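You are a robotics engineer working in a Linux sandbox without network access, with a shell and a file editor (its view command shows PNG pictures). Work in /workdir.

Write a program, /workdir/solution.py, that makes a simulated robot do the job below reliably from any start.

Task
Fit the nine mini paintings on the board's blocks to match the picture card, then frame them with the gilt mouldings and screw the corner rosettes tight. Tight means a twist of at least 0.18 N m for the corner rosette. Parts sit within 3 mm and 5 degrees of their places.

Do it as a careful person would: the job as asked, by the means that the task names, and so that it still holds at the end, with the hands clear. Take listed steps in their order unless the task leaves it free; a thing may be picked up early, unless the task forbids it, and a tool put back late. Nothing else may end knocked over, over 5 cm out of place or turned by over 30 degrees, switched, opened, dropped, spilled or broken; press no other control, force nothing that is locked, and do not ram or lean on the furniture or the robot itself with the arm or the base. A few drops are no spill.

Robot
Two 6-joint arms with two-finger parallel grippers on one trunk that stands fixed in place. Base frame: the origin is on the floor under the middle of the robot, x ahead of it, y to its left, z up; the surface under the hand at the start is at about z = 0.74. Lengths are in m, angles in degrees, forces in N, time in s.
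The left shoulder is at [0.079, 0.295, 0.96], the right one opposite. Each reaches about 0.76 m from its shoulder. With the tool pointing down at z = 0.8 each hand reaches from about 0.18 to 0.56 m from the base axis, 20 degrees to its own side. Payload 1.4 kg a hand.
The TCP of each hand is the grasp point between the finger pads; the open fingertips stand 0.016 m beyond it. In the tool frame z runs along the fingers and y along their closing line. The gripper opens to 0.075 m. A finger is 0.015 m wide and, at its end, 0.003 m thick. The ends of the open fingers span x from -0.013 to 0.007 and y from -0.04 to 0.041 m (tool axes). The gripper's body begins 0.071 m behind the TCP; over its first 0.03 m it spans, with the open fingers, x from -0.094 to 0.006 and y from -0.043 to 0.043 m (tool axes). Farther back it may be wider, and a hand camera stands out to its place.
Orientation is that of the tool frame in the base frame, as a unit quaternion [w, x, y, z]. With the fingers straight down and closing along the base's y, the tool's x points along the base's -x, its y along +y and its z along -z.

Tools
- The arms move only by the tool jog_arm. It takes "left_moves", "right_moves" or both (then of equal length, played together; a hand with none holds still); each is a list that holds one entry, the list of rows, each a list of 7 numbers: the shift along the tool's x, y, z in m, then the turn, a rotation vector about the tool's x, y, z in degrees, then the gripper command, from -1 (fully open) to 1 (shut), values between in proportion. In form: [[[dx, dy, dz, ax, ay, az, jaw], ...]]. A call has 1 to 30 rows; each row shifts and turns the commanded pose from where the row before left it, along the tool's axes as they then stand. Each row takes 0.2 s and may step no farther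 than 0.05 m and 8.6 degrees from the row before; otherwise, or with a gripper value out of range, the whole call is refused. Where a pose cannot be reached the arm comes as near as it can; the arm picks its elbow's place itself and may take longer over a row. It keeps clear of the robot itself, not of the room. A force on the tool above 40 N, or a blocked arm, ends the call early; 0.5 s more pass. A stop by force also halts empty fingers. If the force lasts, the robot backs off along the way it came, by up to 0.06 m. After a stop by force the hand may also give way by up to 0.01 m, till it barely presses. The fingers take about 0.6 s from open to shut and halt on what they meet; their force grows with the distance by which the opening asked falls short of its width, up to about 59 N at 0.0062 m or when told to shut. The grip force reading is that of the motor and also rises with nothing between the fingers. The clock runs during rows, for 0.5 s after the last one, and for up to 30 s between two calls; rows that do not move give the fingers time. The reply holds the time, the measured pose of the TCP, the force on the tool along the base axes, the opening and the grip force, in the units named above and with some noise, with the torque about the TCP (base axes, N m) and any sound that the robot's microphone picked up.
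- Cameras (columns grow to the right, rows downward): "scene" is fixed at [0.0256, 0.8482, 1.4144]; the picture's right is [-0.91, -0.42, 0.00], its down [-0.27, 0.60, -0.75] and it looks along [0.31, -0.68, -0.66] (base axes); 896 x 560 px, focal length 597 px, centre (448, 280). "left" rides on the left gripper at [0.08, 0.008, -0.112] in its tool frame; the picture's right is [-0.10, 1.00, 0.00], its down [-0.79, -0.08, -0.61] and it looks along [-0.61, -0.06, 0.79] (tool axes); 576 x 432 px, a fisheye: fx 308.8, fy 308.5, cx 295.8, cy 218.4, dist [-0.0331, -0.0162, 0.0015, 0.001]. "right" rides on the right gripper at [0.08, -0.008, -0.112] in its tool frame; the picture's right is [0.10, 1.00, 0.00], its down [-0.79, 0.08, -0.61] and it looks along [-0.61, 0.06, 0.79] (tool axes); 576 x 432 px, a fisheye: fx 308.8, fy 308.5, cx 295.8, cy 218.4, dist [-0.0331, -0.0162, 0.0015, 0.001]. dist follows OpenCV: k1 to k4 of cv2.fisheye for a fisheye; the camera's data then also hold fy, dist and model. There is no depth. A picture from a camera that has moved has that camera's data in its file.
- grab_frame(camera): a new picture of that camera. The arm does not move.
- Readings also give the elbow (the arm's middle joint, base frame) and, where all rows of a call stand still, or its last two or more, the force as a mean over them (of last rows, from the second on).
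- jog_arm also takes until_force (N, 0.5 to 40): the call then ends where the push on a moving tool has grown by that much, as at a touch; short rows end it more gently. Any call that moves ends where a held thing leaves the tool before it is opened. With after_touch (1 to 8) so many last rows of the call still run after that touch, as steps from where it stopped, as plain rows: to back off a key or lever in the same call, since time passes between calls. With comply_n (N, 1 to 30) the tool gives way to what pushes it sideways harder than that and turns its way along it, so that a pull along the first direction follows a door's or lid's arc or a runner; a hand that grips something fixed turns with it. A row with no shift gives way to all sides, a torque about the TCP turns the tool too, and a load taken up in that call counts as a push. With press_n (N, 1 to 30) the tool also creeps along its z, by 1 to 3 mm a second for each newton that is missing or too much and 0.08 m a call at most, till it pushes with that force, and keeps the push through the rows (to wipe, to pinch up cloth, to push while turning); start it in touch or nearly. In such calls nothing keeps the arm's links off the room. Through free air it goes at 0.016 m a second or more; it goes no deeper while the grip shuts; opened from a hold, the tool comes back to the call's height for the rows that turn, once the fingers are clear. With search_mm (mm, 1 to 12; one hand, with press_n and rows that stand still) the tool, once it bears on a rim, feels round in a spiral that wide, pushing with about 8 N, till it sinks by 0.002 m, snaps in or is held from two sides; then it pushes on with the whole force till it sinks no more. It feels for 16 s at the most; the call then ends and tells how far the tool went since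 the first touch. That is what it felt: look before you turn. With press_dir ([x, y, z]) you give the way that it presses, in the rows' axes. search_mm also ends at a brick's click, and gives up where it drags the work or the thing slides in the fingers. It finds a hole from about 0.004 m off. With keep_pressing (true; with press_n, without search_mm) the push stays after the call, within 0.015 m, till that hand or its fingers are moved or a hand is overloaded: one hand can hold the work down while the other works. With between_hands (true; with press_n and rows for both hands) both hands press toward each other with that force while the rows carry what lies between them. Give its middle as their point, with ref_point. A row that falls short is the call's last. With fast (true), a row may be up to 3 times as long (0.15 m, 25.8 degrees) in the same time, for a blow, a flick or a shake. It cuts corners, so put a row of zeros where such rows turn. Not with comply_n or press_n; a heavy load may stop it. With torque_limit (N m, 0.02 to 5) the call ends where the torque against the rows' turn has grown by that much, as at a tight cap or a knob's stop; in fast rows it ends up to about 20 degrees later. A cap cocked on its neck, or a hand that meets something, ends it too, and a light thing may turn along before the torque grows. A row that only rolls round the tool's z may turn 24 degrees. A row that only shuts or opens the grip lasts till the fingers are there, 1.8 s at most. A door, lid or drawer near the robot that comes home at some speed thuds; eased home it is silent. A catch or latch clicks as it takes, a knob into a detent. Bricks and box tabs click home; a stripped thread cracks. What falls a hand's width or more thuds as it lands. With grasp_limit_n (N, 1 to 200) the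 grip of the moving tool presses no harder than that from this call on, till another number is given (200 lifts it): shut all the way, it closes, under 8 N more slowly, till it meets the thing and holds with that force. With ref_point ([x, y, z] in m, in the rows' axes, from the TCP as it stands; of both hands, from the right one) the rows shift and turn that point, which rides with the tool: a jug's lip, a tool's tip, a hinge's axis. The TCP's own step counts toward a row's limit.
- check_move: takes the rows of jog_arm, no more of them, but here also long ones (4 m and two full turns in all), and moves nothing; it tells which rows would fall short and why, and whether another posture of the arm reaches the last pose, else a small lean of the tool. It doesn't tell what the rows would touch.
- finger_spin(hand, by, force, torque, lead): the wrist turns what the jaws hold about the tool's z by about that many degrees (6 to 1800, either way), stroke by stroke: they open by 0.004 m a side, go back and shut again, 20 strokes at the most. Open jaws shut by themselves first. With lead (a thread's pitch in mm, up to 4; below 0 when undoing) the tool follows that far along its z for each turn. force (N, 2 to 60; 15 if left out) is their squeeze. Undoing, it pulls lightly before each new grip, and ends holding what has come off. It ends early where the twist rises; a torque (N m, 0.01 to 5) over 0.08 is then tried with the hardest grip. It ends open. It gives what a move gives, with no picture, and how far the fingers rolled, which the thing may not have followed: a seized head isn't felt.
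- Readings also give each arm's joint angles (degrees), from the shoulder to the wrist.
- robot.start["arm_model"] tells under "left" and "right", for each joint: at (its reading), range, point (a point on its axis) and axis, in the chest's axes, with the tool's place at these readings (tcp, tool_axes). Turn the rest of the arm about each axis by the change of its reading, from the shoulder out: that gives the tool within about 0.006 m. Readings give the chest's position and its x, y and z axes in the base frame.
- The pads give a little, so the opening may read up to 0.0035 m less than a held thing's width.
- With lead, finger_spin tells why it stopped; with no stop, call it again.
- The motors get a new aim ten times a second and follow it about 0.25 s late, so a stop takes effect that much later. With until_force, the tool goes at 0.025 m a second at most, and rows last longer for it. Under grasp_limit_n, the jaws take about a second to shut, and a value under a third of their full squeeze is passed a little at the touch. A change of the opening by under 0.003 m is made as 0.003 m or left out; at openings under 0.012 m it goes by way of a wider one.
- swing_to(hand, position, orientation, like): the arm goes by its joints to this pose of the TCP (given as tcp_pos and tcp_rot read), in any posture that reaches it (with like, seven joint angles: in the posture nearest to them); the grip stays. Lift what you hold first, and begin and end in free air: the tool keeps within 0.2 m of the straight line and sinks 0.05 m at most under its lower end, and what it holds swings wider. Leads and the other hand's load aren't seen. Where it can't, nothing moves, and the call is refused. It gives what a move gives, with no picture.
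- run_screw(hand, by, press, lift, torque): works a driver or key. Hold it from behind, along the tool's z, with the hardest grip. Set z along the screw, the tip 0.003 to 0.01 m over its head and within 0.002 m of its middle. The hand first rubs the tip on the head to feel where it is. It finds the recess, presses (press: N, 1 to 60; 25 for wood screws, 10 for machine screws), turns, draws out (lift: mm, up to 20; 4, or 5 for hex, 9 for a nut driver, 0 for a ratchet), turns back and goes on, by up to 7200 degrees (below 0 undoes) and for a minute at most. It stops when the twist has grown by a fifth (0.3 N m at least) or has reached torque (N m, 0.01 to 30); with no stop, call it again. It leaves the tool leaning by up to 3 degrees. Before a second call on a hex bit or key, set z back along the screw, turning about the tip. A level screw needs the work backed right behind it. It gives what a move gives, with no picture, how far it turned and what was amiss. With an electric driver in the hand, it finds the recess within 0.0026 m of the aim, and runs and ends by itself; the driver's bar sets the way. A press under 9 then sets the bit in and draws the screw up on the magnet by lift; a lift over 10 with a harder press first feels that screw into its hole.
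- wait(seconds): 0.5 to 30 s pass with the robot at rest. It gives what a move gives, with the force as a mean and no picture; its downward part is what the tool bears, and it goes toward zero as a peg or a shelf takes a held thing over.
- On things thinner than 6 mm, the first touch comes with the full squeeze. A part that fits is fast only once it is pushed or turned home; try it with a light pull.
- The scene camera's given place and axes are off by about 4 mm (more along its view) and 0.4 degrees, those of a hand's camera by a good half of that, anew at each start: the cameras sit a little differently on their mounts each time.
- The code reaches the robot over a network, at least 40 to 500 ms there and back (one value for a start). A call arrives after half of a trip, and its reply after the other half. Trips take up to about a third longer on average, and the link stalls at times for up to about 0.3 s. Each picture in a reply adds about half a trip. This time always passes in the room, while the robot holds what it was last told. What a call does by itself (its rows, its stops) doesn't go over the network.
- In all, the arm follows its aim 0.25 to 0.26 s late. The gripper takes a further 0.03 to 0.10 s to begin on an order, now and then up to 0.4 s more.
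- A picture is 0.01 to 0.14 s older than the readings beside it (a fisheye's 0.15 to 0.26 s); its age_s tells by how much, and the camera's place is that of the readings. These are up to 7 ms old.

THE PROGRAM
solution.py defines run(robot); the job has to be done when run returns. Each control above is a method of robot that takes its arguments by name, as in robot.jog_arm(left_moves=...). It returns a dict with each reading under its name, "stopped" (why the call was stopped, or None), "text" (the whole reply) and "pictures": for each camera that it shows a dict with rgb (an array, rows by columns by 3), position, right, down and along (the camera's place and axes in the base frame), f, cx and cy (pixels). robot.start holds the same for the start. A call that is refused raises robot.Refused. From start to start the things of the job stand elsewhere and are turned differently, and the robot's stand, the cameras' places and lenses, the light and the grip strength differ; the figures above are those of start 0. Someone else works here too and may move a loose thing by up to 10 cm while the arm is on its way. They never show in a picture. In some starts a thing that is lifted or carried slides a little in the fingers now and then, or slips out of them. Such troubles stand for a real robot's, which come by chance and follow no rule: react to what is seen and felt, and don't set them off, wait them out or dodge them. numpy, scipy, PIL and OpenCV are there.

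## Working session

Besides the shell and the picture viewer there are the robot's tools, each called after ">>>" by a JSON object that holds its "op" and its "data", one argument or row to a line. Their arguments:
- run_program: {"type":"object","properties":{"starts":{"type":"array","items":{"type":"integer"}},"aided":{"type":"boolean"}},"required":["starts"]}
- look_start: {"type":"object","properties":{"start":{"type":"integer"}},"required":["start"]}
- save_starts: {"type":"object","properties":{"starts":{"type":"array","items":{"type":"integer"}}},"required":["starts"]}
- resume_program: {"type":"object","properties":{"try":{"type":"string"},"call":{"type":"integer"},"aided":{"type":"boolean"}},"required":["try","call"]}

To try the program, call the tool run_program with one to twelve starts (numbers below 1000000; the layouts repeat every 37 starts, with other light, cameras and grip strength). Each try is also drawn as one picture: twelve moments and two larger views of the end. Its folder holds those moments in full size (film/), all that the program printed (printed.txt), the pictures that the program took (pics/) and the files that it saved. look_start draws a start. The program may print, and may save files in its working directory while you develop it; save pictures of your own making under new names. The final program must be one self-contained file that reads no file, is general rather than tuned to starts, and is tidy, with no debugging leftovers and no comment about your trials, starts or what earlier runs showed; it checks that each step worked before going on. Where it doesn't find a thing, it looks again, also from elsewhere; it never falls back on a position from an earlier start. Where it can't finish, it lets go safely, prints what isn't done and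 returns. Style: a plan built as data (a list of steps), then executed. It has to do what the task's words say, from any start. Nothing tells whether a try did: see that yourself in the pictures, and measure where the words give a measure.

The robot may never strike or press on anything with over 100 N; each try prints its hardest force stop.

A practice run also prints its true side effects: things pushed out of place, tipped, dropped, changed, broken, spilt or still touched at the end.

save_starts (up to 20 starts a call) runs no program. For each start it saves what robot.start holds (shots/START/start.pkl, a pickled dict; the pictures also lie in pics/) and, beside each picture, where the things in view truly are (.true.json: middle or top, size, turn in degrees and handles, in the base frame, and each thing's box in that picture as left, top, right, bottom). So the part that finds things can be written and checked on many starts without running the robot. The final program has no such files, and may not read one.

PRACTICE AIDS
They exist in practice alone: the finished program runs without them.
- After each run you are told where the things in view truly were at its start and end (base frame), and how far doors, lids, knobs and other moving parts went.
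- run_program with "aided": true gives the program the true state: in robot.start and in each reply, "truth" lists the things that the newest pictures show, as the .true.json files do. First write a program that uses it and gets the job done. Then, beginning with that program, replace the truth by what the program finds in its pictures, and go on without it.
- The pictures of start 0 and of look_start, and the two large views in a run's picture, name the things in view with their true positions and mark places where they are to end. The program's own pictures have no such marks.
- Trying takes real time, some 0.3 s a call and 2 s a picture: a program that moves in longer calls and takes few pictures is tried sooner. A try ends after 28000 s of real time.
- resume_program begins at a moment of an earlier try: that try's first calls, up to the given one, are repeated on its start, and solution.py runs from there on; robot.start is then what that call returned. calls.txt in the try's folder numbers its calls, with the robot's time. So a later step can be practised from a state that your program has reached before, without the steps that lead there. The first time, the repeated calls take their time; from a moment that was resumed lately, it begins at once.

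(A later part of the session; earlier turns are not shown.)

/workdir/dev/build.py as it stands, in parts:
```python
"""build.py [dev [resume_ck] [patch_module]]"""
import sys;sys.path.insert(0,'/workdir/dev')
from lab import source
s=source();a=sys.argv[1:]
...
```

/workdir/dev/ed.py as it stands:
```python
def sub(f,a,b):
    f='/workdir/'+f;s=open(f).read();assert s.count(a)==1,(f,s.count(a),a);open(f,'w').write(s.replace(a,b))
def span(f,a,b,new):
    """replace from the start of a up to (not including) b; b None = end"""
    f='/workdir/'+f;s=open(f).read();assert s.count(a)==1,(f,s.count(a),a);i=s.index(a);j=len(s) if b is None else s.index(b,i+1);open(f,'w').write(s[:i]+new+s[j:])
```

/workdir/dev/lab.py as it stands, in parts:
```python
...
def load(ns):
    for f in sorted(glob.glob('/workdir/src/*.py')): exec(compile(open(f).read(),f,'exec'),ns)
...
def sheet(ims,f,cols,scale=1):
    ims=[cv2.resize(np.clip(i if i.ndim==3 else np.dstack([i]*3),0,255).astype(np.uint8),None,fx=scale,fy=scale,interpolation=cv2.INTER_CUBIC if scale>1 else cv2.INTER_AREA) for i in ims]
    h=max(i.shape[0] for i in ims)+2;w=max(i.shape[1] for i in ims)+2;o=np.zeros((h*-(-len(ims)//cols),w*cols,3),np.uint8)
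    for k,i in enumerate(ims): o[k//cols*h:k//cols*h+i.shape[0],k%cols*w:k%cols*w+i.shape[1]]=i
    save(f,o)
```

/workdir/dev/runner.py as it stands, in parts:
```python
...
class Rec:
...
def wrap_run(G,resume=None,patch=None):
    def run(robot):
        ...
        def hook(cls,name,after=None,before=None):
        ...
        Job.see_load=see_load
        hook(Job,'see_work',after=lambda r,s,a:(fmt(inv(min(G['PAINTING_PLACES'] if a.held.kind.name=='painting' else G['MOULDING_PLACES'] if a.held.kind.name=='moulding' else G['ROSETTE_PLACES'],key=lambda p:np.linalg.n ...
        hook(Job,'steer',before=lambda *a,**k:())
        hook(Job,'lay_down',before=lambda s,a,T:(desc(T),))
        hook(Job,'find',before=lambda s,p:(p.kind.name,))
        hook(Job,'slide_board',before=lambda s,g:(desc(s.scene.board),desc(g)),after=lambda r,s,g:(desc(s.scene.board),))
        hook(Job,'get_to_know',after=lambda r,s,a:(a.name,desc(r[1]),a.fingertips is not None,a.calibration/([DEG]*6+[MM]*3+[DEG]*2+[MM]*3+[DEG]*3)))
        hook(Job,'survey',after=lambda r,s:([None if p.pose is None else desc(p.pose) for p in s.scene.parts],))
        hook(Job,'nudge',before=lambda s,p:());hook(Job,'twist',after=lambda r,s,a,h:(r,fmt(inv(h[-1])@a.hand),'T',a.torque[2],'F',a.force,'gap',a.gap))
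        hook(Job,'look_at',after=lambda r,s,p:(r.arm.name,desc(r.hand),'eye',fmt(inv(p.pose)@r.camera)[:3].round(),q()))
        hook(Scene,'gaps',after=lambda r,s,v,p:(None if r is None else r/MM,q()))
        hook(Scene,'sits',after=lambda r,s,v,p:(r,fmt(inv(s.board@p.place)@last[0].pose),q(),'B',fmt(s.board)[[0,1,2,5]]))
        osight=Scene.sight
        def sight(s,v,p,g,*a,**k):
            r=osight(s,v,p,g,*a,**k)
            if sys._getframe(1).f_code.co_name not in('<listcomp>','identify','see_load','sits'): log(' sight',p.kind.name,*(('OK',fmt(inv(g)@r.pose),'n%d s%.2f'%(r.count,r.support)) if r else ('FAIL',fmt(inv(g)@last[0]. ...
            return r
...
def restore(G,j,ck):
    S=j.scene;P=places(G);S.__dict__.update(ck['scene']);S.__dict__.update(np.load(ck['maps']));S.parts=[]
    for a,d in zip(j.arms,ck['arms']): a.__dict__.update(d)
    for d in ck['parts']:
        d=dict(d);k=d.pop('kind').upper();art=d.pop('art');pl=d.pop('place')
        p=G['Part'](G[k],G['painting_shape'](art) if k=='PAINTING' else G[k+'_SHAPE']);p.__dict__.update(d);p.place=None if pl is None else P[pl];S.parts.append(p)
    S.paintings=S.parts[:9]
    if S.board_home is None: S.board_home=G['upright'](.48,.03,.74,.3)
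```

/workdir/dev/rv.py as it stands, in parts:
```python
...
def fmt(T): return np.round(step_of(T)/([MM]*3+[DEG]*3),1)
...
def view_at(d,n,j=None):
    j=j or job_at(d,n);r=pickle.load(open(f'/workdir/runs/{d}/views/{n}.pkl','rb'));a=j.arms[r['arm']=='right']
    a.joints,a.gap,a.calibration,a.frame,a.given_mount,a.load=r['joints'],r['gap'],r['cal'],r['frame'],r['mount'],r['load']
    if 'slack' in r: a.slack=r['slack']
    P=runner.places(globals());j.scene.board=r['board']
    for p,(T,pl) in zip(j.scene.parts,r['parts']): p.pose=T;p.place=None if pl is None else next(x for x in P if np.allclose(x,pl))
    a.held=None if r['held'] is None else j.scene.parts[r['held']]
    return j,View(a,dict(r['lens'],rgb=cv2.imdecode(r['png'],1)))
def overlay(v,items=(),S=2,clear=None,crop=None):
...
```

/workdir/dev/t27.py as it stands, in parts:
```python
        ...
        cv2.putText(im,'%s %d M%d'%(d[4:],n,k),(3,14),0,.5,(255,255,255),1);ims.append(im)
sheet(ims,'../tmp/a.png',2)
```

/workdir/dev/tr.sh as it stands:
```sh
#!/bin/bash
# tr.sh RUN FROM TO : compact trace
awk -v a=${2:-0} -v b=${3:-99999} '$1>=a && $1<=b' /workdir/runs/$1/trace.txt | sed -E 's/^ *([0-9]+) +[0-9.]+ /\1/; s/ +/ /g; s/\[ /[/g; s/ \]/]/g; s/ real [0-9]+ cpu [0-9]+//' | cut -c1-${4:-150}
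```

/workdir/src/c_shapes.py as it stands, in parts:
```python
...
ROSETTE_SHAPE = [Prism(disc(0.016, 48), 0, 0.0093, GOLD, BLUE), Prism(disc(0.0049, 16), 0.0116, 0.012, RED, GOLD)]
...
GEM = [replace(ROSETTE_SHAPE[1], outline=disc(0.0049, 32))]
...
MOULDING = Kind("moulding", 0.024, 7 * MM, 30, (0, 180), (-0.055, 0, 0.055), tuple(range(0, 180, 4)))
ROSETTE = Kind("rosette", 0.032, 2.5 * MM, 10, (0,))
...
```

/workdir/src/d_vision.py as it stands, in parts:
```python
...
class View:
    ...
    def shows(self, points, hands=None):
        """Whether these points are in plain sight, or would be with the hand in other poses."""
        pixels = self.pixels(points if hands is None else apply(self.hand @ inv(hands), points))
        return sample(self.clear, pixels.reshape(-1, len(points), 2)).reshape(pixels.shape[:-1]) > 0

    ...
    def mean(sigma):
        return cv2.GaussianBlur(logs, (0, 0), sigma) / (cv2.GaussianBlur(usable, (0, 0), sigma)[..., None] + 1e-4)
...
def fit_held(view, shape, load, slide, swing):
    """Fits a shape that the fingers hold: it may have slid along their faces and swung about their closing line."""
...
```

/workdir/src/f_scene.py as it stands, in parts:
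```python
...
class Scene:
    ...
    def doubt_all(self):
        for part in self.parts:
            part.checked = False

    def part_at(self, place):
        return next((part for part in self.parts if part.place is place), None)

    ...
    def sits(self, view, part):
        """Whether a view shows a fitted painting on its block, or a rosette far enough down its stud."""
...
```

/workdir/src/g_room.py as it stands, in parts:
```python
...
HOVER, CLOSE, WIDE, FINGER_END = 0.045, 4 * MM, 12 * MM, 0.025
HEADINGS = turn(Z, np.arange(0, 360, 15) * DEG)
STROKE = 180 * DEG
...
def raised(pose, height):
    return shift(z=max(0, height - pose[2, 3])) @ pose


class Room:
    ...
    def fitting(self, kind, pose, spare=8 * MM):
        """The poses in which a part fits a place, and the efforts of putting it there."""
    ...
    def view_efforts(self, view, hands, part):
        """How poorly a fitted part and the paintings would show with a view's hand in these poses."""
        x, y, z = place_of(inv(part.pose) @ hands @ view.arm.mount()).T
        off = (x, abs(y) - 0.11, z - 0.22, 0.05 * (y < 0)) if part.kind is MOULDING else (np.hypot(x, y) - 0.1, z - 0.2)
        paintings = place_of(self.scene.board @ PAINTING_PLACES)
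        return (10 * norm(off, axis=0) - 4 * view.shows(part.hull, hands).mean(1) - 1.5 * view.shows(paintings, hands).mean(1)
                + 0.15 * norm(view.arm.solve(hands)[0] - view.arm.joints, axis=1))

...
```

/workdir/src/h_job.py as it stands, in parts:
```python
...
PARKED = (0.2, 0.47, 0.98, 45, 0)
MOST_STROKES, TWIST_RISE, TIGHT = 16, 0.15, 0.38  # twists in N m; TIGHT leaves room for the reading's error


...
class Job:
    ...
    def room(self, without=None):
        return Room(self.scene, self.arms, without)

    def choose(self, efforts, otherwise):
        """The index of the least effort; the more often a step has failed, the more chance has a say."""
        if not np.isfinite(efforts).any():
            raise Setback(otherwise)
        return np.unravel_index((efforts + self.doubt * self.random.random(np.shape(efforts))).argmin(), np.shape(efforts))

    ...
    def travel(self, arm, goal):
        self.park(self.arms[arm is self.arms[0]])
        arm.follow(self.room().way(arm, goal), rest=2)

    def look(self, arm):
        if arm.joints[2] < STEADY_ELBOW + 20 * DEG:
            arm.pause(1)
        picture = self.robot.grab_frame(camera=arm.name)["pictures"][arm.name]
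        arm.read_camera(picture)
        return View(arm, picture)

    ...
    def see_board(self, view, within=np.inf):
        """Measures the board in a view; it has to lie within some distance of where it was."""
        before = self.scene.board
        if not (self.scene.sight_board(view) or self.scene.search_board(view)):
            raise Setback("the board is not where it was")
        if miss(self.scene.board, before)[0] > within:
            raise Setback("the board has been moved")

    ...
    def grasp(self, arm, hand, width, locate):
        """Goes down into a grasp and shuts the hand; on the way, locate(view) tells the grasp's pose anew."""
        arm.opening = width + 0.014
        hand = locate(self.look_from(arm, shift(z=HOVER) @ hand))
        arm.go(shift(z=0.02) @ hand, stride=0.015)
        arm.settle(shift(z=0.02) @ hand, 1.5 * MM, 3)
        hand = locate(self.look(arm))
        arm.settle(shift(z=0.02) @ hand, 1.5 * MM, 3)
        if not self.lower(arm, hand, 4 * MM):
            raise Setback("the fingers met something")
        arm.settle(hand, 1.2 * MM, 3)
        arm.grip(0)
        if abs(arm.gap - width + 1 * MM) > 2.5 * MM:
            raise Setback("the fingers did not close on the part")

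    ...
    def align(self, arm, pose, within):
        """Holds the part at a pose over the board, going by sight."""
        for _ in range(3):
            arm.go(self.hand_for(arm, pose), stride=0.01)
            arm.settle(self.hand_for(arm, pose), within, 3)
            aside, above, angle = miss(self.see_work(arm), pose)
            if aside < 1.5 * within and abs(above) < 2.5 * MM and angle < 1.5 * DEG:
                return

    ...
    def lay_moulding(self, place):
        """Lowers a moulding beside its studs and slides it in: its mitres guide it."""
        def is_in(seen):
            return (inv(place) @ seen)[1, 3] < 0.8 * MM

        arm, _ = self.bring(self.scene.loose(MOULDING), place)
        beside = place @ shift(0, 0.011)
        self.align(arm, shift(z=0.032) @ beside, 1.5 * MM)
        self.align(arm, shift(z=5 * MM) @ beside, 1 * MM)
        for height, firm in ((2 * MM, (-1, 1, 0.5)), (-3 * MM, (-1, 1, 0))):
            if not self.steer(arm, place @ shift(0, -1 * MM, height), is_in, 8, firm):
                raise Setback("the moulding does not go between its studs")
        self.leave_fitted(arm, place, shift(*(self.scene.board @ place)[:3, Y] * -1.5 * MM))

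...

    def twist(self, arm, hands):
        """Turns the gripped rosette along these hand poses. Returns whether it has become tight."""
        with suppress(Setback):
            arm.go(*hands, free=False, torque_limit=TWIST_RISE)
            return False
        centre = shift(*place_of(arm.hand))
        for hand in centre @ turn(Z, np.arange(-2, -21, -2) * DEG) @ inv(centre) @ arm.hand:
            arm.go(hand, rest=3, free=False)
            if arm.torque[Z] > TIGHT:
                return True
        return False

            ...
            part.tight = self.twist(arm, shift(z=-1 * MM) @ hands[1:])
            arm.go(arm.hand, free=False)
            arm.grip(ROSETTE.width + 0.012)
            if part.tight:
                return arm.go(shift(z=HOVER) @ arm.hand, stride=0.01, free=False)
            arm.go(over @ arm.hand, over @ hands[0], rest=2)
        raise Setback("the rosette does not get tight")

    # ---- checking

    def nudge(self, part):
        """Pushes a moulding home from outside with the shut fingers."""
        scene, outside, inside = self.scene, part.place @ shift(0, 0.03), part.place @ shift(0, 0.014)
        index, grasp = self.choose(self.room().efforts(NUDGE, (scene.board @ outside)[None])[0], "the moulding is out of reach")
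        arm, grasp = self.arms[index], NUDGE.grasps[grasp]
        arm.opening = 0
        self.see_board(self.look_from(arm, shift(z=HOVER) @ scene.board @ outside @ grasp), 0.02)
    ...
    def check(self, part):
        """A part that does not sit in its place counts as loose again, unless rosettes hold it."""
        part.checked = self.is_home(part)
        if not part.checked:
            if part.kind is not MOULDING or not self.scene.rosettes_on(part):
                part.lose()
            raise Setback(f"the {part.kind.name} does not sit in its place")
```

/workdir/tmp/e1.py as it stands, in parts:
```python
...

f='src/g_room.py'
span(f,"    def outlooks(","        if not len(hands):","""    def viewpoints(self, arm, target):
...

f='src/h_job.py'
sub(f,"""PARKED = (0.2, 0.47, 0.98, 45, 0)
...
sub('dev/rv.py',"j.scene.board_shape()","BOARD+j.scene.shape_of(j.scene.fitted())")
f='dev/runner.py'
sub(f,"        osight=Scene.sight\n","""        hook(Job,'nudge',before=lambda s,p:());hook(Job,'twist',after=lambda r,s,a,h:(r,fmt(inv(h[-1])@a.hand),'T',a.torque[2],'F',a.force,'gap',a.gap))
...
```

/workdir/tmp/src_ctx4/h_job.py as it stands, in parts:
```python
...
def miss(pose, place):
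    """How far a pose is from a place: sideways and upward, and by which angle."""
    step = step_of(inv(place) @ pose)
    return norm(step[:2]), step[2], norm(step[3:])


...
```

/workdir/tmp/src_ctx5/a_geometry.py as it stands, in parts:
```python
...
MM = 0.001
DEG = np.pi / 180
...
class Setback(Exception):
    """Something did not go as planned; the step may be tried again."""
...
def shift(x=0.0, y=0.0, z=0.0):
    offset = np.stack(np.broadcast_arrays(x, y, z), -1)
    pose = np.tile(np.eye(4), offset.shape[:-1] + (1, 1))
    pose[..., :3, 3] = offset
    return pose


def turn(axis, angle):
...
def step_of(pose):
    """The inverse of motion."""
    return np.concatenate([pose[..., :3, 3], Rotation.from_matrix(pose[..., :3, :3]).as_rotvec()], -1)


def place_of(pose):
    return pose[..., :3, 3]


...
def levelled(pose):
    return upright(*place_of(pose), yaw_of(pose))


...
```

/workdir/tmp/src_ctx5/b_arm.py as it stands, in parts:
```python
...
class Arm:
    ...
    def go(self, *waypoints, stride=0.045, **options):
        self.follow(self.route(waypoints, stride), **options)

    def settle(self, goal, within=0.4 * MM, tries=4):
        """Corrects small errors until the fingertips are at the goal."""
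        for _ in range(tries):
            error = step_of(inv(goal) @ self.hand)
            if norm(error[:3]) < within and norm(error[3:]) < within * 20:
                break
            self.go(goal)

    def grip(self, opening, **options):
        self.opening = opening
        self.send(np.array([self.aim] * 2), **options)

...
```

View /workdir/tmp/a.png

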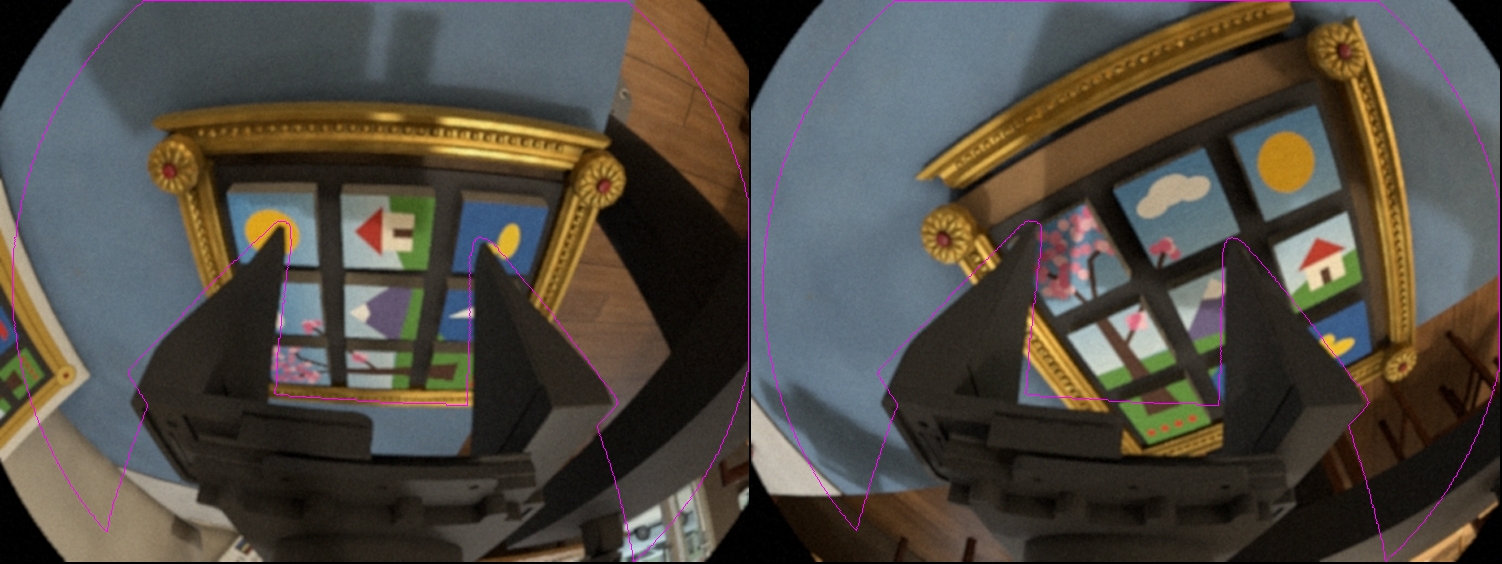

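```bash
cd /workdir && cat > tmp/e2.py <<'EOF'
import sys; sys.path.insert(0,'/workdir/dev')
from ed import *
f='src/b_arm.py'
span(f,"    def settle(","    def grip(",'''    def settle(self, goal, within, tries=3):
        """Corrects small errors until the fingertips are at the goal, within a distance or one for each axis."""
        for _ in range(tries):
            error = step_of(inv(goal) @ self.hand)
            if norm(error[:3] / within) < 1 and norm(error[3:]) < np.max(within) * 20:
                break
            self.go(goal)

''')
f='src/g_room.py'
sub(f,"""        return (10 * norm(off, axis=0) - 4""","""        overhead = (part.kind is MOULDING) & (abs(y) < 0.3 * z)
        return (10 * norm(off, axis=0) + 100 * overhead - 4""")
sub(f,"- 1.5 * view.shows(paintings, hands).mean(1)\n                + 0.15","\n                - 1.5 * view.shows(paintings, hands).mean(1) + 0.15")
sub(f,".mean(1) \n",".mean(1)\n")
f='src/h_job.py'
sub(f,"arm.settle(shift(z=0.02) @ hand, 1.5 * MM, 3)\n        hand","arm.settle(shift(z=0.02) @ hand, 1.5 * MM)\n        hand")
sub(f,"1.5 * MM, 3)\n        if not self.lower","1.5 * MM)\n        if not self.lower")
sub(f,"arm.settle(hand, 1.2 * MM, 3)","arm.settle(hand, 1.2 * MM)")
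sub(f,"within, 3)","within)")
sub(f,"MOST_STROKES, TWIST_RISE, TIGHT = 16, 0.15, 0.38  # twists in N m; TIGHT leaves room for the reading's error\n",
"""MOST_STROKES = 18
LOWEST_GRIP = 0.0315  # of the fingertips on a rosette, in the board's frame: any lower, they sweep the mouldings out
TWIST_RISE, TIGHT = 0.15, 0.38  # N m; TIGHT leaves room for the error of the reading
""")
span(f,"    def twist(self","    # ---- checking",'''    def resists(self, arm):
        """Turns the gripped rosette on in small steps. Returns whether the twist shows it to be tight."""
        centre = shift(*place_of(arm.hand))
        for count, hand in enumerate(centre @ turn(Z, np.arange(-2, -21, -2) * DEG) @ inv(centre) @ arm.hand):
            arm.go(hand, rest=3, free=False)
            if arm.torque[Z] > TIGHT or count > 3 and arm.torque[Z] < TWIST_RISE:
                break
        return arm.torque[Z] > TIGHT

    def stroke(self, arm, hands, gently):
        """Grips a started rosette and turns it along these hand poses. Returns whether it resists."""
        arm.go(hands[0], stride=6 * MM, rest=2)
        arm.settle(hands[0], (3 * MM, 3 * MM, 1.2 * MM), 6)
        arm.grip(0)
        if abs(arm.gap - ROSETTE.width + 1.5 * MM) > 2.5 * MM:
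            raise Setback("the fingers did not close on the rosette")
        if miss(arm.hand, hands[0])[1] < -2 * MM:
            return False
        if not gently:
            with suppress(Setback):
                arm.go(*hands[1:], free=False, torque_limit=TWIST_RISE)
                return False
        return self.resists(arm)

    def tighten(self, place):
        """Screws a started rosette down, stroke by stroke, until it has resisted in two grips running."""
        scene, part = self.scene, self.scene.part_at(place)
        scene.doubt_all()
        heading, index, grasp = self.choose(self.room(part).fitting(ROSETTE, scene.board @ place)[1], "the rosette is out of reach")
        arm, over, resisted = self.arms[index], shift(z=0.012), False
        grasps = HEADINGS[heading] @ turn(Z, np.linspace(0, -STROKE, 25)) @ ROSETTE.grasps[grasp]
        arm.opening = ROSETTE.width + 0.012
        self.travel(arm, over @ scene.board @ place @ shift(z=0.01) @ grasps[0])
        for _ in range(MOST_STROKES):
            view = self.look(arm)
            self.see_board(view, 0.02)
            if not scene.sits(view, part):
                self.check(part)
                raise Setback("the rosette is not where the hand expects it")
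            hands = levelled(scene.board @ raised(inv(scene.board) @ part.pose, LOWEST_GRIP - ROSETTE.depth)) @ grasps
            resists = self.stroke(arm, hands, gently=resisted)
            arm.go(arm.hand, free=False)
            arm.grip(ROSETTE.width + 0.012)
            if resists and resisted:
                part.tight = True
                return arm.go(shift(z=HOVER) @ arm.hand, stride=0.01, free=False)
            arm.go(over @ arm.hand, over @ hands[0], rest=2)
            resisted = resists
        raise Setback("the rosette does not get tight")

''')
sub('dev/runner.py',"hook(Job,'twist',after=lambda r,s,a,h:(r,fmt(inv(h[-1])@a.hand),'T',a.torque[2],'F',a.force,'gap',a.gap))","hook(Job,'stroke',after=lambda r,s,a,h,gently:(r,'z%.1f'%((inv(s.scene.board)@a.hand)[2,3]/MM),'turned %.0f'%((G['yaw_of'](inv(a.hand)@h[0])/DEG+30)%360-30),'T',a.torque[2],'F',a.force,'gap',a.gap))")
sub('dev/runner.py',"upright'](.48,.03,.74,.3)","upright'](.50,.03,.74,.3)")
EOF
python tmp/e2.py && python dev/build.py dev /workdir/runs/022_start9/ck/625.pkl; ls runs/022_start9/ck
```

```text
1844 lines
417.pkl
452.pkl
480.pkl
511.pkl
549.pkl
555.pkl
561.pkl
563.pkl
569.pkl
573.pkl
576.pkl
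582.pkl
601.pkl
625.pkl
683.pkl
720.pkl
766.pkl
829.pkl
maps.npz
```

>>> {"op": "resume_program", "data": {
  "try": "runs/022_start9",
  "call": 625,
  "aided": true
}}

```text
start 9: the program ran to its end; ended at 1499 s after 594 calls; force stops 0; side effects: none; picture: runs/026_start9/film.png
truly, at the start (base frame, m): mounting board middle [0.449, -0.011, 0.757], turned -91.0 degrees; mini painting middle [0.576, 0.299, 0.746], turned -34.0 degrees; mini painting middle [0.382, 0.293, 0.746], turned 3.0 degrees; mini painting middle [0.438, 0.479, 0.746], turned -87.0 degrees; mini painting middle [0.661, 0.288, 0.746], turned 3.0 degrees; mini painting middle [0.481, 0.346, 0.746], turned -46.0 degrees; mini painting middle [0.647, 0.014, 0.746], turned 53.0 degrees; mini painting middle [0.65, 0.412, 0.746], turned 102.0 degrees; mini painting middle [0.527, 0.186, 0.746], turned 73.0 degrees; mini painting middle [0.614, 0.179, 0.746], turned -19.0 degrees; gilt moulding middle [0.503, -0.201, 0.747], turned 0.0 degrees; gilt moulding middle [0.468, -0.254, 0.747], turned 178.0 degrees; gilt moulding middle [0.515, -0.308, 0.747], turned 177.0 degrees; gilt moulding middle [0.469, -0.362, 0.747], turned 1.0 degrees; corner rosette middle [0.365, -0.459, 0.746], turned -125.0 degrees; corner rosette middle [0.469, -0.43, 0.746], turned 6.0 degrees
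truly, at the end (base frame, m): mounting board middle [0.408, -0.029, 0.757], turned -89.0 degrees; mini painting middle [0.473, 0.039, 0.762], turned -88.0 degrees; mini painting middle [0.475, -0.028, 0.762], turned -88.0 degrees; mini painting middle [0.476, -0.093, 0.762], turned -90.0 degrees; mini painting middle [0.407, 0.037, 0.762], turned -88.0 degrees; mini painting middle [0.408, -0.029, 0.762], turned -89.0 degrees; mini painting middle [0.41, -0.095, 0.762], turned -88.0 degrees; mini painting middle [0.34, 0.035, 0.762], turned -88.0 degrees; mini painting middle [0.342, -0.031, 0.762], turned -88.0 degrees; mini painting middle [0.344, -0.097, 0.762], turned -90.0 degrees; gilt moulding middle [0.4, -0.18, 0.747], turned 5.0 degrees; gilt moulding middle [0.291, -0.031, 0.759], turned -88.0 degrees; gilt moulding middle [0.405, 0.087, 0.759], turned -178.0 degrees; gilt moulding middle [0.532, -0.027, 0.759], turned 96.0 degrees; corner rosette middle [0.291, 0.083, 0.778], turned -170.0 degrees; corner rosette middle [0.393, -0.231, 0.746], turned -137.0 degrees
start rosette 3: the rosette's thread does not catch
start rosette 4: the rosette's thread does not catch
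start rosette 3: the fingers met something
start rosette 4: the fingers met something
start rosette 3: the fingers met something
start rosette 4: the fingers met something
start rosette 3: the fingers met something
start rosette 4: the fingers met something
start rosette 3: the fingers met something
start rosette 4: the fingers met something
start rosette 3: the rosette's thread does not catch
recover: the spot on the table is not free
dev stop
```

```bash
cd /workdir && dev/tr.sh 026_start9 625 900 140 | grep -v "lower\|grasp\|see_load\| sight"| head -100; cd dev; python tm.py 026_start9 | head -24
```

```text
625 ===== start rosette 1
625 take right rosette 12 from (0.550 -0.463 0.742 h-0 t30) to (0.411 0.148 0.743 h61 t30) stage e3.1
638 lay_down (0.410 0.147 0.740 h61 t0)
646 take left rosette 12 from (0.410 0.148 0.745 h61 t10) to (0.508 0.099 0.777 h46 t10) final e0.0
658 see_work [0.7 1.8 19.6 0.5 0.7 45.2] B [396.4 -21. 1.1] n185 s0.85 F [-1.5 0.6 0.3] L [0.2 -1.9] p10.2 s1.00
663 see_work [-0.6 0.5 2.8 -0.7 -1. 44.9] B [396. -21.2 1.1] n200 s0.81 F [1.5 -1.2 -0.2] L [0.2 -1.9] p10.1 s1.00
663 steer
665 see_work [0.4 -1. -1.1 -0.2 -0.2 44.8] B [396. -20.9 1.1] n209 s0.83 F [-1.8 0.5 0.7] L [0.2 -1.9] p9.9 s1.00
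667 see_work [0.4 -1. -1.2 -0.2 -0.4 44.9] B [396.1 -21. 1.1] n201 s0.81 F [-1.2 0.8 2.2] L [0.2 -1.9] p9.8 s1.00
669 see_work [0.3 -0.9 -1.2 -0.1 -0.3 44.6] B [396.4 -21. 1.1] n205 s0.82 F [-1.2 -0.1 2.1] L [0.2 -1.9] p9.7 s1.00
671 see_work [0.3 -0.9 -1.2 -0.6 -0.5 44.5] B [397.1 -20.3 1.2] n206 s0.81 F [2.1 -1.2 -0.4] L [0.3 -1.9] p9.7 s1.00
673 see_work [-0.3 -0.1 -1.1 -0.4 -0.5 44.9] B [396.2 -20.3 1.1] n198 s0.79 F [-1. -0.1 2.] L [0.3 -1.9] p9.6 s1.00
675 see_work [1.7 1.1 -2.8 0.4 -0.2 44.6] B [395.9 -21.4 1.2] n187 s0.83 F [-0.7 0.9 0.9] L [-0.3 -2.] p9.5 s1.00
682 sits True [0.1 -0.5 -1.4 0. 0. -0.] n32 s1.00 B [397.1 -19.6 740.9 1.4]
682 ===== start rosette 2
682 take right rosette 10 from (0.360 -0.460 0.742 h0 t10) to (0.279 0.092 0.778 h136 t10) final e0.0
696 see_work [2.8 1.9 20.5 -0.8 -0.5 134.1] B [393.7 -18.5 1.9] n217 s0.68 F [0. 0.7 0.] L [-1.1 -2.4] p10.1 s0.94
699 see_work [-0.7 0.9 5.2 0.2 0.4 135.] B [393.7 -18.9 1.8] n234 s0.74 F [0.2 -0.2 -0.9] L [-1.2 -2.4] p10.0 s0.94
704 see_work [-1.9 0. 6.2 1. -0.1 135.7] B [393.3 -19.6 1.3] n216 s0.69 F [-0.5 -0.8 -0.1] L [-1.3 -2.4] p10.0 s0.91
709 see_work [-2.3 1.2 2.8 0.1 0.4 135.4] B [393.7 -19.7 1.2] n199 s0.67 F [0.7 0.4 -0.7] L [-1.3 -2.3] p10.0 s0.91
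709 steer
711 see_work [-1. 2.1 -2.4 0.4 -0.5 135.1] B [393.9 -20.9 1.1] n222 s0.72 F [0.8 1. 2.7] L [-1.6 -2.3] p9.9 s1.00
718 sits True [0.7 0.1 -2.4 0. 0. -0.] n32 s1.00 B [392.6 -20.1 739.8 1.4]
718 ===== start rosette 3
718 take right rosette 16 from (0.465 -0.429 0.742 h0 t10) to (0.281 -0.137 0.775 h106 t10) final e0.0
735 see_work [0.6 2.1 24. -0.1 -0.2 105.2] B [392.9 -20.6 1.3] n1026 s0.84 F [0.3 0.5 -0.6] L [-2.1 -2.3] p10.9 s1.00
739 see_work [-1.1 0.4 6.3 0. -0. 105.1] B [394.3 -20.9 1.2] n942 s0.83 F [0.7 -0.5 -0.4] L [-2.1 -2.3] p10.8 s1.00
742 see_work [0.1 1.3 5.2 -0. -0.1 104.8] B [393.3 -20.8 1.3] n929 s0.83 F [0.5 -0.7 -0.5] L [-2.2 -2.3] p10.8 s1.00
745 see_work [-0.8 0.7 5.1 0. -0.1 104.8] B [394.6 -21.7 1.1] n948 s0.85 F [-0.4 0.4 0.8] L [-2. -2.2] p10.7 s0.97
745 steer
747 see_work [-0.3 1.9 -1.5 0.2 -0.5 104.8] B [394.9 -22.7 1.1] n938 s0.85 F [-2. -0.7 6.8] L [-2.4 -2.3] p10.6 s1.00
749 see_work [-0.4 2. -1.3 0.3 -0.6 104.8] B [395. -22.9 1.1] n938 s0.85 F [-1.1 0.7 7.4] L [-2.2 -2.2] p10.5 s1.00
751 see_work [-0.4 2. -1.3 0.4 -0.7 104.8] B [395.2 -23.2 1.1] n942 s0.86 F [-1. 0.2 8.8] L [-2.2 -2.1] p10.4 s1.00
753 see_work [-0.4 1.9 -1.3 0.7 -0.8 104.8] B [395.2 -23.9 1.1] n942 s0.86 F [-1.3 1.7 8.9] L [-2.3 -2.1] p10.4 s1.00
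755 see_work [-0.6 1.9 -1.1 1.8 -1.2 104.9] B [395.5 -24. 1.] n940 s0.85 F [-3. 3.2 9.] L [-2.2 -2.] p10.4 s1.00
757 see_work [-0.6 1.9 -1.2 1.7 -1.2 104.9] B [395.2 -23.8 1.] n941 s0.86 F [-2.2 0.9 6.2] L [-2.2 -2.] p10.4 s1.00
763 see_work [-1. -0.4 4.3 -0.2 0.6 105.] B [395.8 -22.3 1.] n948 s0.85 F [0.4 0.5 -0.8] L [-2.2 -2.] p10.3 s1.00
768 see_work [1.5 0.9 5.9 0.2 -0.6 104.6] B [393.7 -21.9 1.3] n959 s0.85 F [0.1 0.3 0.] L [-2.2 -1.9] p10.2 s1.00
773 see_work [-1.1 -0.9 4.3 0.1 0.4 105.] B [393.6 -21. 1.2] n951 s0.86 F [0.2 -0.5 0.3] L [-2.2 -1.9] p10.2 s1.00
773 steer
775 see_work [-2.6 -1.2 0.6 0.2 0.9 104.9] B [393.5 -20.7 1.3] n950 s0.87 F [0.3 -1.1 7.3] L [-2.2 -1.9] p10.1 s1.00
777 see_work [-2.5 -1.2 0.7 0.2 1. 104.9] B [394. -21.8 1.2] n947 s0.87 F [-1.5 -1. 7.4] L [-2.3 -1.8] p10.1 s1.00
779 see_work [-1.6 -0.7 0.7 0.5 2. 104.9] B [394.6 -22.3 1.1] n937 s0.86 F [-2.5 -0.8 5.7] L [-2.3 -1.8] p10.1 s1.00
781 see_work [-1.3 -0.8 0.9 0.8 2.2 104.8] B [395.1 -22.5 1.] n935 s0.86 F [-2.7 0.3 10.7] L [-2.3 -1.8] p10.0 s1.00
783 see_work [-1.1 -0.5 0.8 0.7 1.9 104.8] B [395.2 -22.9 1.] n933 s0.86 F [-1.6 -0.7 10.7] L [-2.3 -1.8] p10.0 s1.00
785 see_work [-1. -0.3 0.8 0.6 1.8 104.4] B [393.9 -22. 1.3] n932 s0.86 F [-1.9 -0.7 9.1] L [-2.3 -1.7] p10.0 s1.00
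789 see_work [-0.5 1.3 3.9 -0.4 -0.4 105.] B [393.9 -21.5 1.4] n957 s0.86 F [1.6 0.2 -1.1] L [-2.3 -1.7] p9.9 s1.00
794 see_work [-1.4 -0.2 4.1 -0.2 0.2 105.1] B [394.2 -22.1 1.3] n950 s0.86 F [-0.9 -0.2 -0.1] L [-2.2 -1.7] p9.8 s1.00
799 see_work [-0.3 1.2 4.6 0. -0.4 104.8] B [395. -22.9 1.1] n954 s0.85 F [0. 0.6 -1.] L [-2.2 -1.6] p9.7 s0.97
799 steer
801 see_work [-0.9 0.9 -0.9 0.2 -0.1 104.6] B [395. -23.3 1.3] n940 s0.86 F [-1.4 0.8 6.5] L [-1.8 -1.6] p9.7 s1.00
803 see_work [-0.8 0.9 -1. 0.4 -0.2 104.7] B [395. -23.7 1.2] n936 s0.85 F [-3.5 1.3 9.4] L [-1.8 -1.6] p9.6 s1.00
805 see_work [-0.9 0.9 -0.9 0.5 -0.2 104.7] B [395.3 -23.8 1.2] n934 s0.85 F [-3.8 1.5 7.] L [-1.7 -1.6] p9.6 s1.00
807 see_work [-0.9 1. -0.9 0.9 -0. 104.8] B [395.6 -24.1 1.2] n924 s0.85 F [-4.7 1. 6.6] L [-1.6 -1.6] p9.5 s1.00
809 see_work [-1. 1.3 -1.1 1.4 0.3 104.9] B [396.1 -24.5 1.2] n932 s0.86 F [-6.2 1.7 7.1] L [-1.5 -1.6] p9.5 s0.97
811 see_work [-1. 1.5 -1.2 1.4 0.2 104.9] B [395.7 -24.7 1.2] n936 s0.86 F [-1.3 1.9 8.6] L [-1.4 -1.6] p9.5 s1.00
817 see_work [0.4 -0.4 4.6 -0.5 0.3 104.9] B [394.9 -23.3 1.3] n952 s0.86 F [-1.3 0.2 -0.1] L [-1.4 -1.6] p9.5 s1.00
817 steer
819 see_work [-0.2 -0.5 0.3 -0.3 0.2 104.7] B [394.8 -23.2 1.2] n927 s0.85 F [-1.8 0.6 5.7] L [-1.4 -1.6] p9.4 s0.97
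821 see_work [-0.2 -0.5 0.3 -0.2 0.3 104.6] B [394.2 -23. 1.3] n926 s0.84 F [-2.2 -0.4 7.2] L [-1.4 -1.6] p9.3 s1.00
823 see_work [-0.2 -0.6 0.5 -0.1 0.3 104.5] B [394. -21.5 1.4] n937 s0.85 F [-1.3 -0.9 7.3] L [-1.4 -1.6] p9.2 s1.00
825 see_work [-0. -0.3 0.3 -0.2 0.7 104.6] B [393.5 -21.7 1.5] n933 s0.85 F [-0.6 -0.6 7.8] L [-1.4 -1.6] p9.2 s1.00
827 see_work [-0. -0.5 0.4 -0.6 0.8 104.7] B [392.9 -20.2 1.5] n926 s0.85 F [0.5 -1.2 8.7] L [-1.4 -1.6] p9.1 s1.00
829 see_work [-0.4 1.3 -1.1 0. 0.6 104.9] B [394.2 -22.6 1.2] n912 s0.84 F [-0.3 -1.1 5.9] L [-1.5 -1.6] p9.0 s1.00
830 SETBACK Setback("the rosette's thread does not catch")
830 ===== recover
837 lay_down (0.362 -0.265 0.740 h68 t0)
845 ===== start rosette 4
845 take right rosette 16 from (0.363 -0.266 0.743 h68 t10) to (0.511 -0.135 0.775 h106 t10) final e0.0
861 see_work [-4. -0.5 22.3 0.1 -0.3 104.] B [394.3 -22.8 1.8] n493 s0.67 F [-1.5 0. -0.7] L [-1.2 -2.9] p9.7 s0.94
866 see_work [-2.1 -1.3 5.3 -0.3 0.1 104.6] B [394.1 -21.9 2.3] n490 s0.75 F [0.8 0.8 -0.7] L [-1.2 -2.8] p9.6 s0.94
872 see_work [1. 0.9 6.8 -0.1 -0.1 105.] B [394.1 -22.5 2.2] n526 s0.76 F [-1.6 -1. -0.2] L [-1.3 -2.8] p9.6 s0.94
877 see_work [-0.9 0.1 3.3 0. 0.2 105.] B [394.4 -22.1 2.2] n484 s0.74 F [1.7 -0.5 -0.6] L [-1.2 -2.7] p9.6 s1.00
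877 steer
879 see_work [-2.3 0.2 -0.8 0.1 0. 104.8] B [395.1 -22.5 2.4] n450 s0.72 F [-0.2 0.2 4.7] L [-0.9 -2.6] p9.6 s1.00
881 see_work [-2.4 0.1 -0.6 0.5 0.5 104.8] B [395.2 -23.1 2.4] n456 s0.73 F [-4.4 -1.2 2.] L [-0.8 -2.4] p9.5 s1.00
884 see_work [-2.4 0. -0.6 0.7 0.7 104.7] B [395.9 -23.2 2.4] n463 s0.73 F [-4.7 -1.1 1.] L [-0.9 -2.4] p9.4 s1.00
887 see_work [-2.5 0.1 -0.6 0.9 0.9 104.6] B [396.3 -23.5 2.5] n454 s0.72 F [-3.7 -0.5 3.7] L [-0.8 -2.2] p9.3 s1.00
890 see_work [-2.3 0.2 -0.5 1.1 1. 104.6] B [395.9 -23.6 2.5] n460 s0.73 F [-3.8 -0.5 2.6] L [-0.8 -2.1] p9.3 s1.00
893 see_work [-2.2 0.4 -0.6 1.2 1.2 104.3] B [397.6 -24.6 3.] n463 s0.72 F [-5.5 -0.5 2.4] L [-0.7 -2.1] p9.2 s0.81
900 see_work [0.5 -0.3 3. -0.5 -0.3 104.9] B [397.5 -24.5 2.9] n473 s0.73 F [2.1 0.5 -1.3] L [-0.9 -2.1] p9.2 s0.97
900 steer
628 [0.407, -0.02] -89.0 {'M2': (0, 1, 0, 0), 'M3': (-1, 0, 0, 2), 'M1': (0, -1, 0, 0), 'M0': (1, 0, 0, 0)}
675 [0.406, -0.021] -89.0 {'M3': (-1, 2, 0, 0)}
696 [0.406, -0.021] -89.0 {'R1': (5, -1, 62, 10, 1)}
699 [0.406, -0.021] -89.0 {'R1': (1, -1, 47, 11, 1)}
709 [0.406, -0.021] -89.0 {'R1': (-1, -1, 44, 11, 1)}
711 [0.406, -0.021] -89.0 {'R1': (0, 0, 38, 10, 0)}
718 [0.406, -0.021] -89.0 {'R1': (0, 0, 38, -171, 0)}
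735 [0.406, -0.021] -89.0 {'R2': (1, -1, 65, 113, 1)}
739 [0.406, -0.021] -89.0 {'R2': (-1, -2, 46, 113, 1)}
742 [0.406, -0.021] -89.0 {'R2': (1, -1, 45, 113, 1)}
747 [0.406, -0.022] -89.0 {'M1': (-2, 0, 0, 0), 'R2': (0, 0, 38, 119, 0)}
763 [0.406, -0.022] -89.0 {'R2': (0, -2, 45, 119, 2)}
768 [0.406, -0.022] -89.0 {'R2': (2, -1, 46, 119, 2)}
773 [0.406, -0.022] -89.0 {'R2': (-1, -3, 44, 119, 2)}
775 [0.406, -0.022] -89.0 {'R2': (-2, -3, 40, 119, 3)}
783 [0.406, -0.022] -89.0 {'R2': (0, -2, 40, 119, 3)}
789 [0.406, -0.022] -89.0 {'M2': (1, 3, 1, 0), 'R2': (0, 0, 44, 124, 2)}
801 [0.406, -0.023] -89.0 {'M0': (-1, -1, 0, 0), 'R2': (0, 0, 38, 123, 0)}
817 [0.406, -0.023] -89.0 {'R2': (2, -2, 44, 123, 2)}
819 [0.406, -0.023] -89.0 {'R2': (1, -2, 40, 122, 2)}
827 [0.406, -0.023] -89.0 {'M2': (-1, 2, 1, 1)}
829 [0.406, -0.023] -89.0 {'M2': (1, 4, 1, 0), 'R2': (0, -1, 38, 121, 0)}
837 [0.405, -0.023] -89.0 {'M0': (-1, 1, 0, 0), 'R2': (0, 0, 79, 121, 0)}
861 [0.405, -0.023] -89.0 {'R3': (-2, -3, 64, 121, 0)}
```

```bash
cd /workdir/dev && ../dev/tr.sh 026_start9 718 735 150 | tail -5; python - <<'EOF'
from rv import *
import os
d='026_start9';ims=[]
ns=sorted(int(f[:-4]) for f in os.listdir(f'../runs/{d}/views'))
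for n in [x for x in ns if 650<x<660 or 690<x<700 or 728<x<748 or 855<x<862]:
    j,v=view_at(d,n)
    if not v.arm.held: continue
    a=fit_held(v,ROSETTE_SHAPE,v.arm.load,1.5*MM,3*DEG);b=fit_held(v,GEM,v.arm.load,1.5*MM,1*DEG);c=fit_held(v,ROSETTE_SHAPE[:1],v.arm.load,1.5*MM,1*DEG)
    print(n,fmt(v.arm.load)[:3],*[(fmt(inv(v.hand)@f.pose)[:3],round(f.support,2)) for f in (a,b,c)])
    if len(ims)<8: im=overlay(v,[(ROSETTE_SHAPE,v.hand@v.arm.load)],4,crop=(place_of(v.hand@v.arm.load@shift(z=.008)),48));cv2.putText(im,str(n),(5,20),0,.7,(255,255,0),2);ims.append(im)
sheet(ims,'../tmp/a.png',4)
EOF
```

```text
724 sight rosette OK [-0.6 0.1 0.4 -0.1 0.1 -0.] n64 s1.00
727 lower [-1.2 0.2 1.2 -0. 0.3 0.] True
731 grasp gap 0.0308
733 see_load [-2.5 -2.5] p10.9 s0.98
735 see_work [0.6 2.1 24. -0.1 -0.2 105.2] B [392.9 -20.6 1.3] n1026 s0.84 F [0.3 0.5 -0.6] L [-2.1 -2.3] p10.9 s1.00
656 [-0.8 -0.6 -2.4] (array([-0.2, -0.1, -1.9]), np.float64(0.94)) (array([ 0.4, -0.1, -2.1]), np.float64(1.0)) (array([-0.1, -0.1, -2.1]), np.float64(0.94))
658 [-0.2 -0.1 -1.9] (array([-0.1, -0.1, -1.8]), np.float64(0.88)) (array([ 0.2, -0.1, -1.9]), np.float64(1.0)) (array([-0.3, -0.1, -1.8]), np.float64(0.83))
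694 [-1.5  0.6 -2.8] (array([-1.6,  0.1, -2.6]), np.float64(0.98)) (array([-1.2,  0.1, -2.7]), np.float64(1.0)) (array([-1.7,  0.1, -2.7]), np.float64(0.97))
696 [-1.6  0.1 -2.6] (array([-1.5,  0.1, -2.4]), np.float64(0.81)) (array([-1.1,  0.2, -2.4]), np.float64(0.94)) (array([-1.7,  0.1, -2.5]), np.float64(0.73))
699 [-1.1  0.2 -2.4] (array([-1.5,  0.2, -2.4]), np.float64(0.65)) (array([-1.2,  0.2, -2.4]), np.float64(0.94)) (array([-1.6,  0. , -2.5]), np.float64(0.51))
733 [-3.2  0.6 -2.8] (array([-2.5,  0.1, -2.5]), np.float64(0.98)) (array([-2.1,  0.1, -2.5]), np.float64(1.0)) (array([-2.5,  0. , -2.6]), np.float64(0.97))
735 [-2.5  0.1 -2.5] (array([-2.3,  0.2, -2.3]), np.float64(0.58)) (array([-2.1,  0.2, -2.3]), np.float64(1.0)) (array([-2.6,  0. , -2.4]), np.float64(0.36))
739 [-2.1  0.2 -2.3] (array([-2. ,  0.1, -2.3]), np.float64(0.48)) (array([-2.1,  0.2, -2.3]), np.float64(1.0)) (array([-2.3, -0. , -2.3]), np.float64(0.31))
742 [-2.1  0.2 -2.3] (array([-2.2,  0.1, -2.3]), np.float64(0.48)) (array([-2.2,  0.1, -2.3]), np.float64(1.0)) (array([-2.2,  0. , -2.3]), np.float64(0.28))
745 [-2.2  0.1 -2.3] (array([-2.1,  0.1, -2.2]), np.float64(0.5)) (array([-2. ,  0.2, -2.2]), np.float64(0.97)) (array([-2.4,  0. , -2.3]), np.float64(0.39))
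747 [-2.   0.2 -2.2] (array([-2.3,  0.1, -2.3]), np.float64(0.53)) (array([-2.4,  0.2, -2.3]), np.float64(1.0)) (array([-2.3,  0. , -2.3]), np.float64(0.29))
859 [-0.9 -0.5 -3.1] (array([-1.4,  0.1, -3. ]), np.float64(0.96)) (array([-1.1,  0.2, -3. ]), np.float64(1.0)) (array([-1.4,  0. , -3.1]), np.float64(0.97))
861 [-1.4  0.1 -3. ] (array([-1.4,  0.2, -2.9]), np.float64(0.51)) (array([-1.2,  0.3, -2.9]), np.float64(0.94)) (array([-1.5, -0.1, -3.1]), np.float64(0.4))
```

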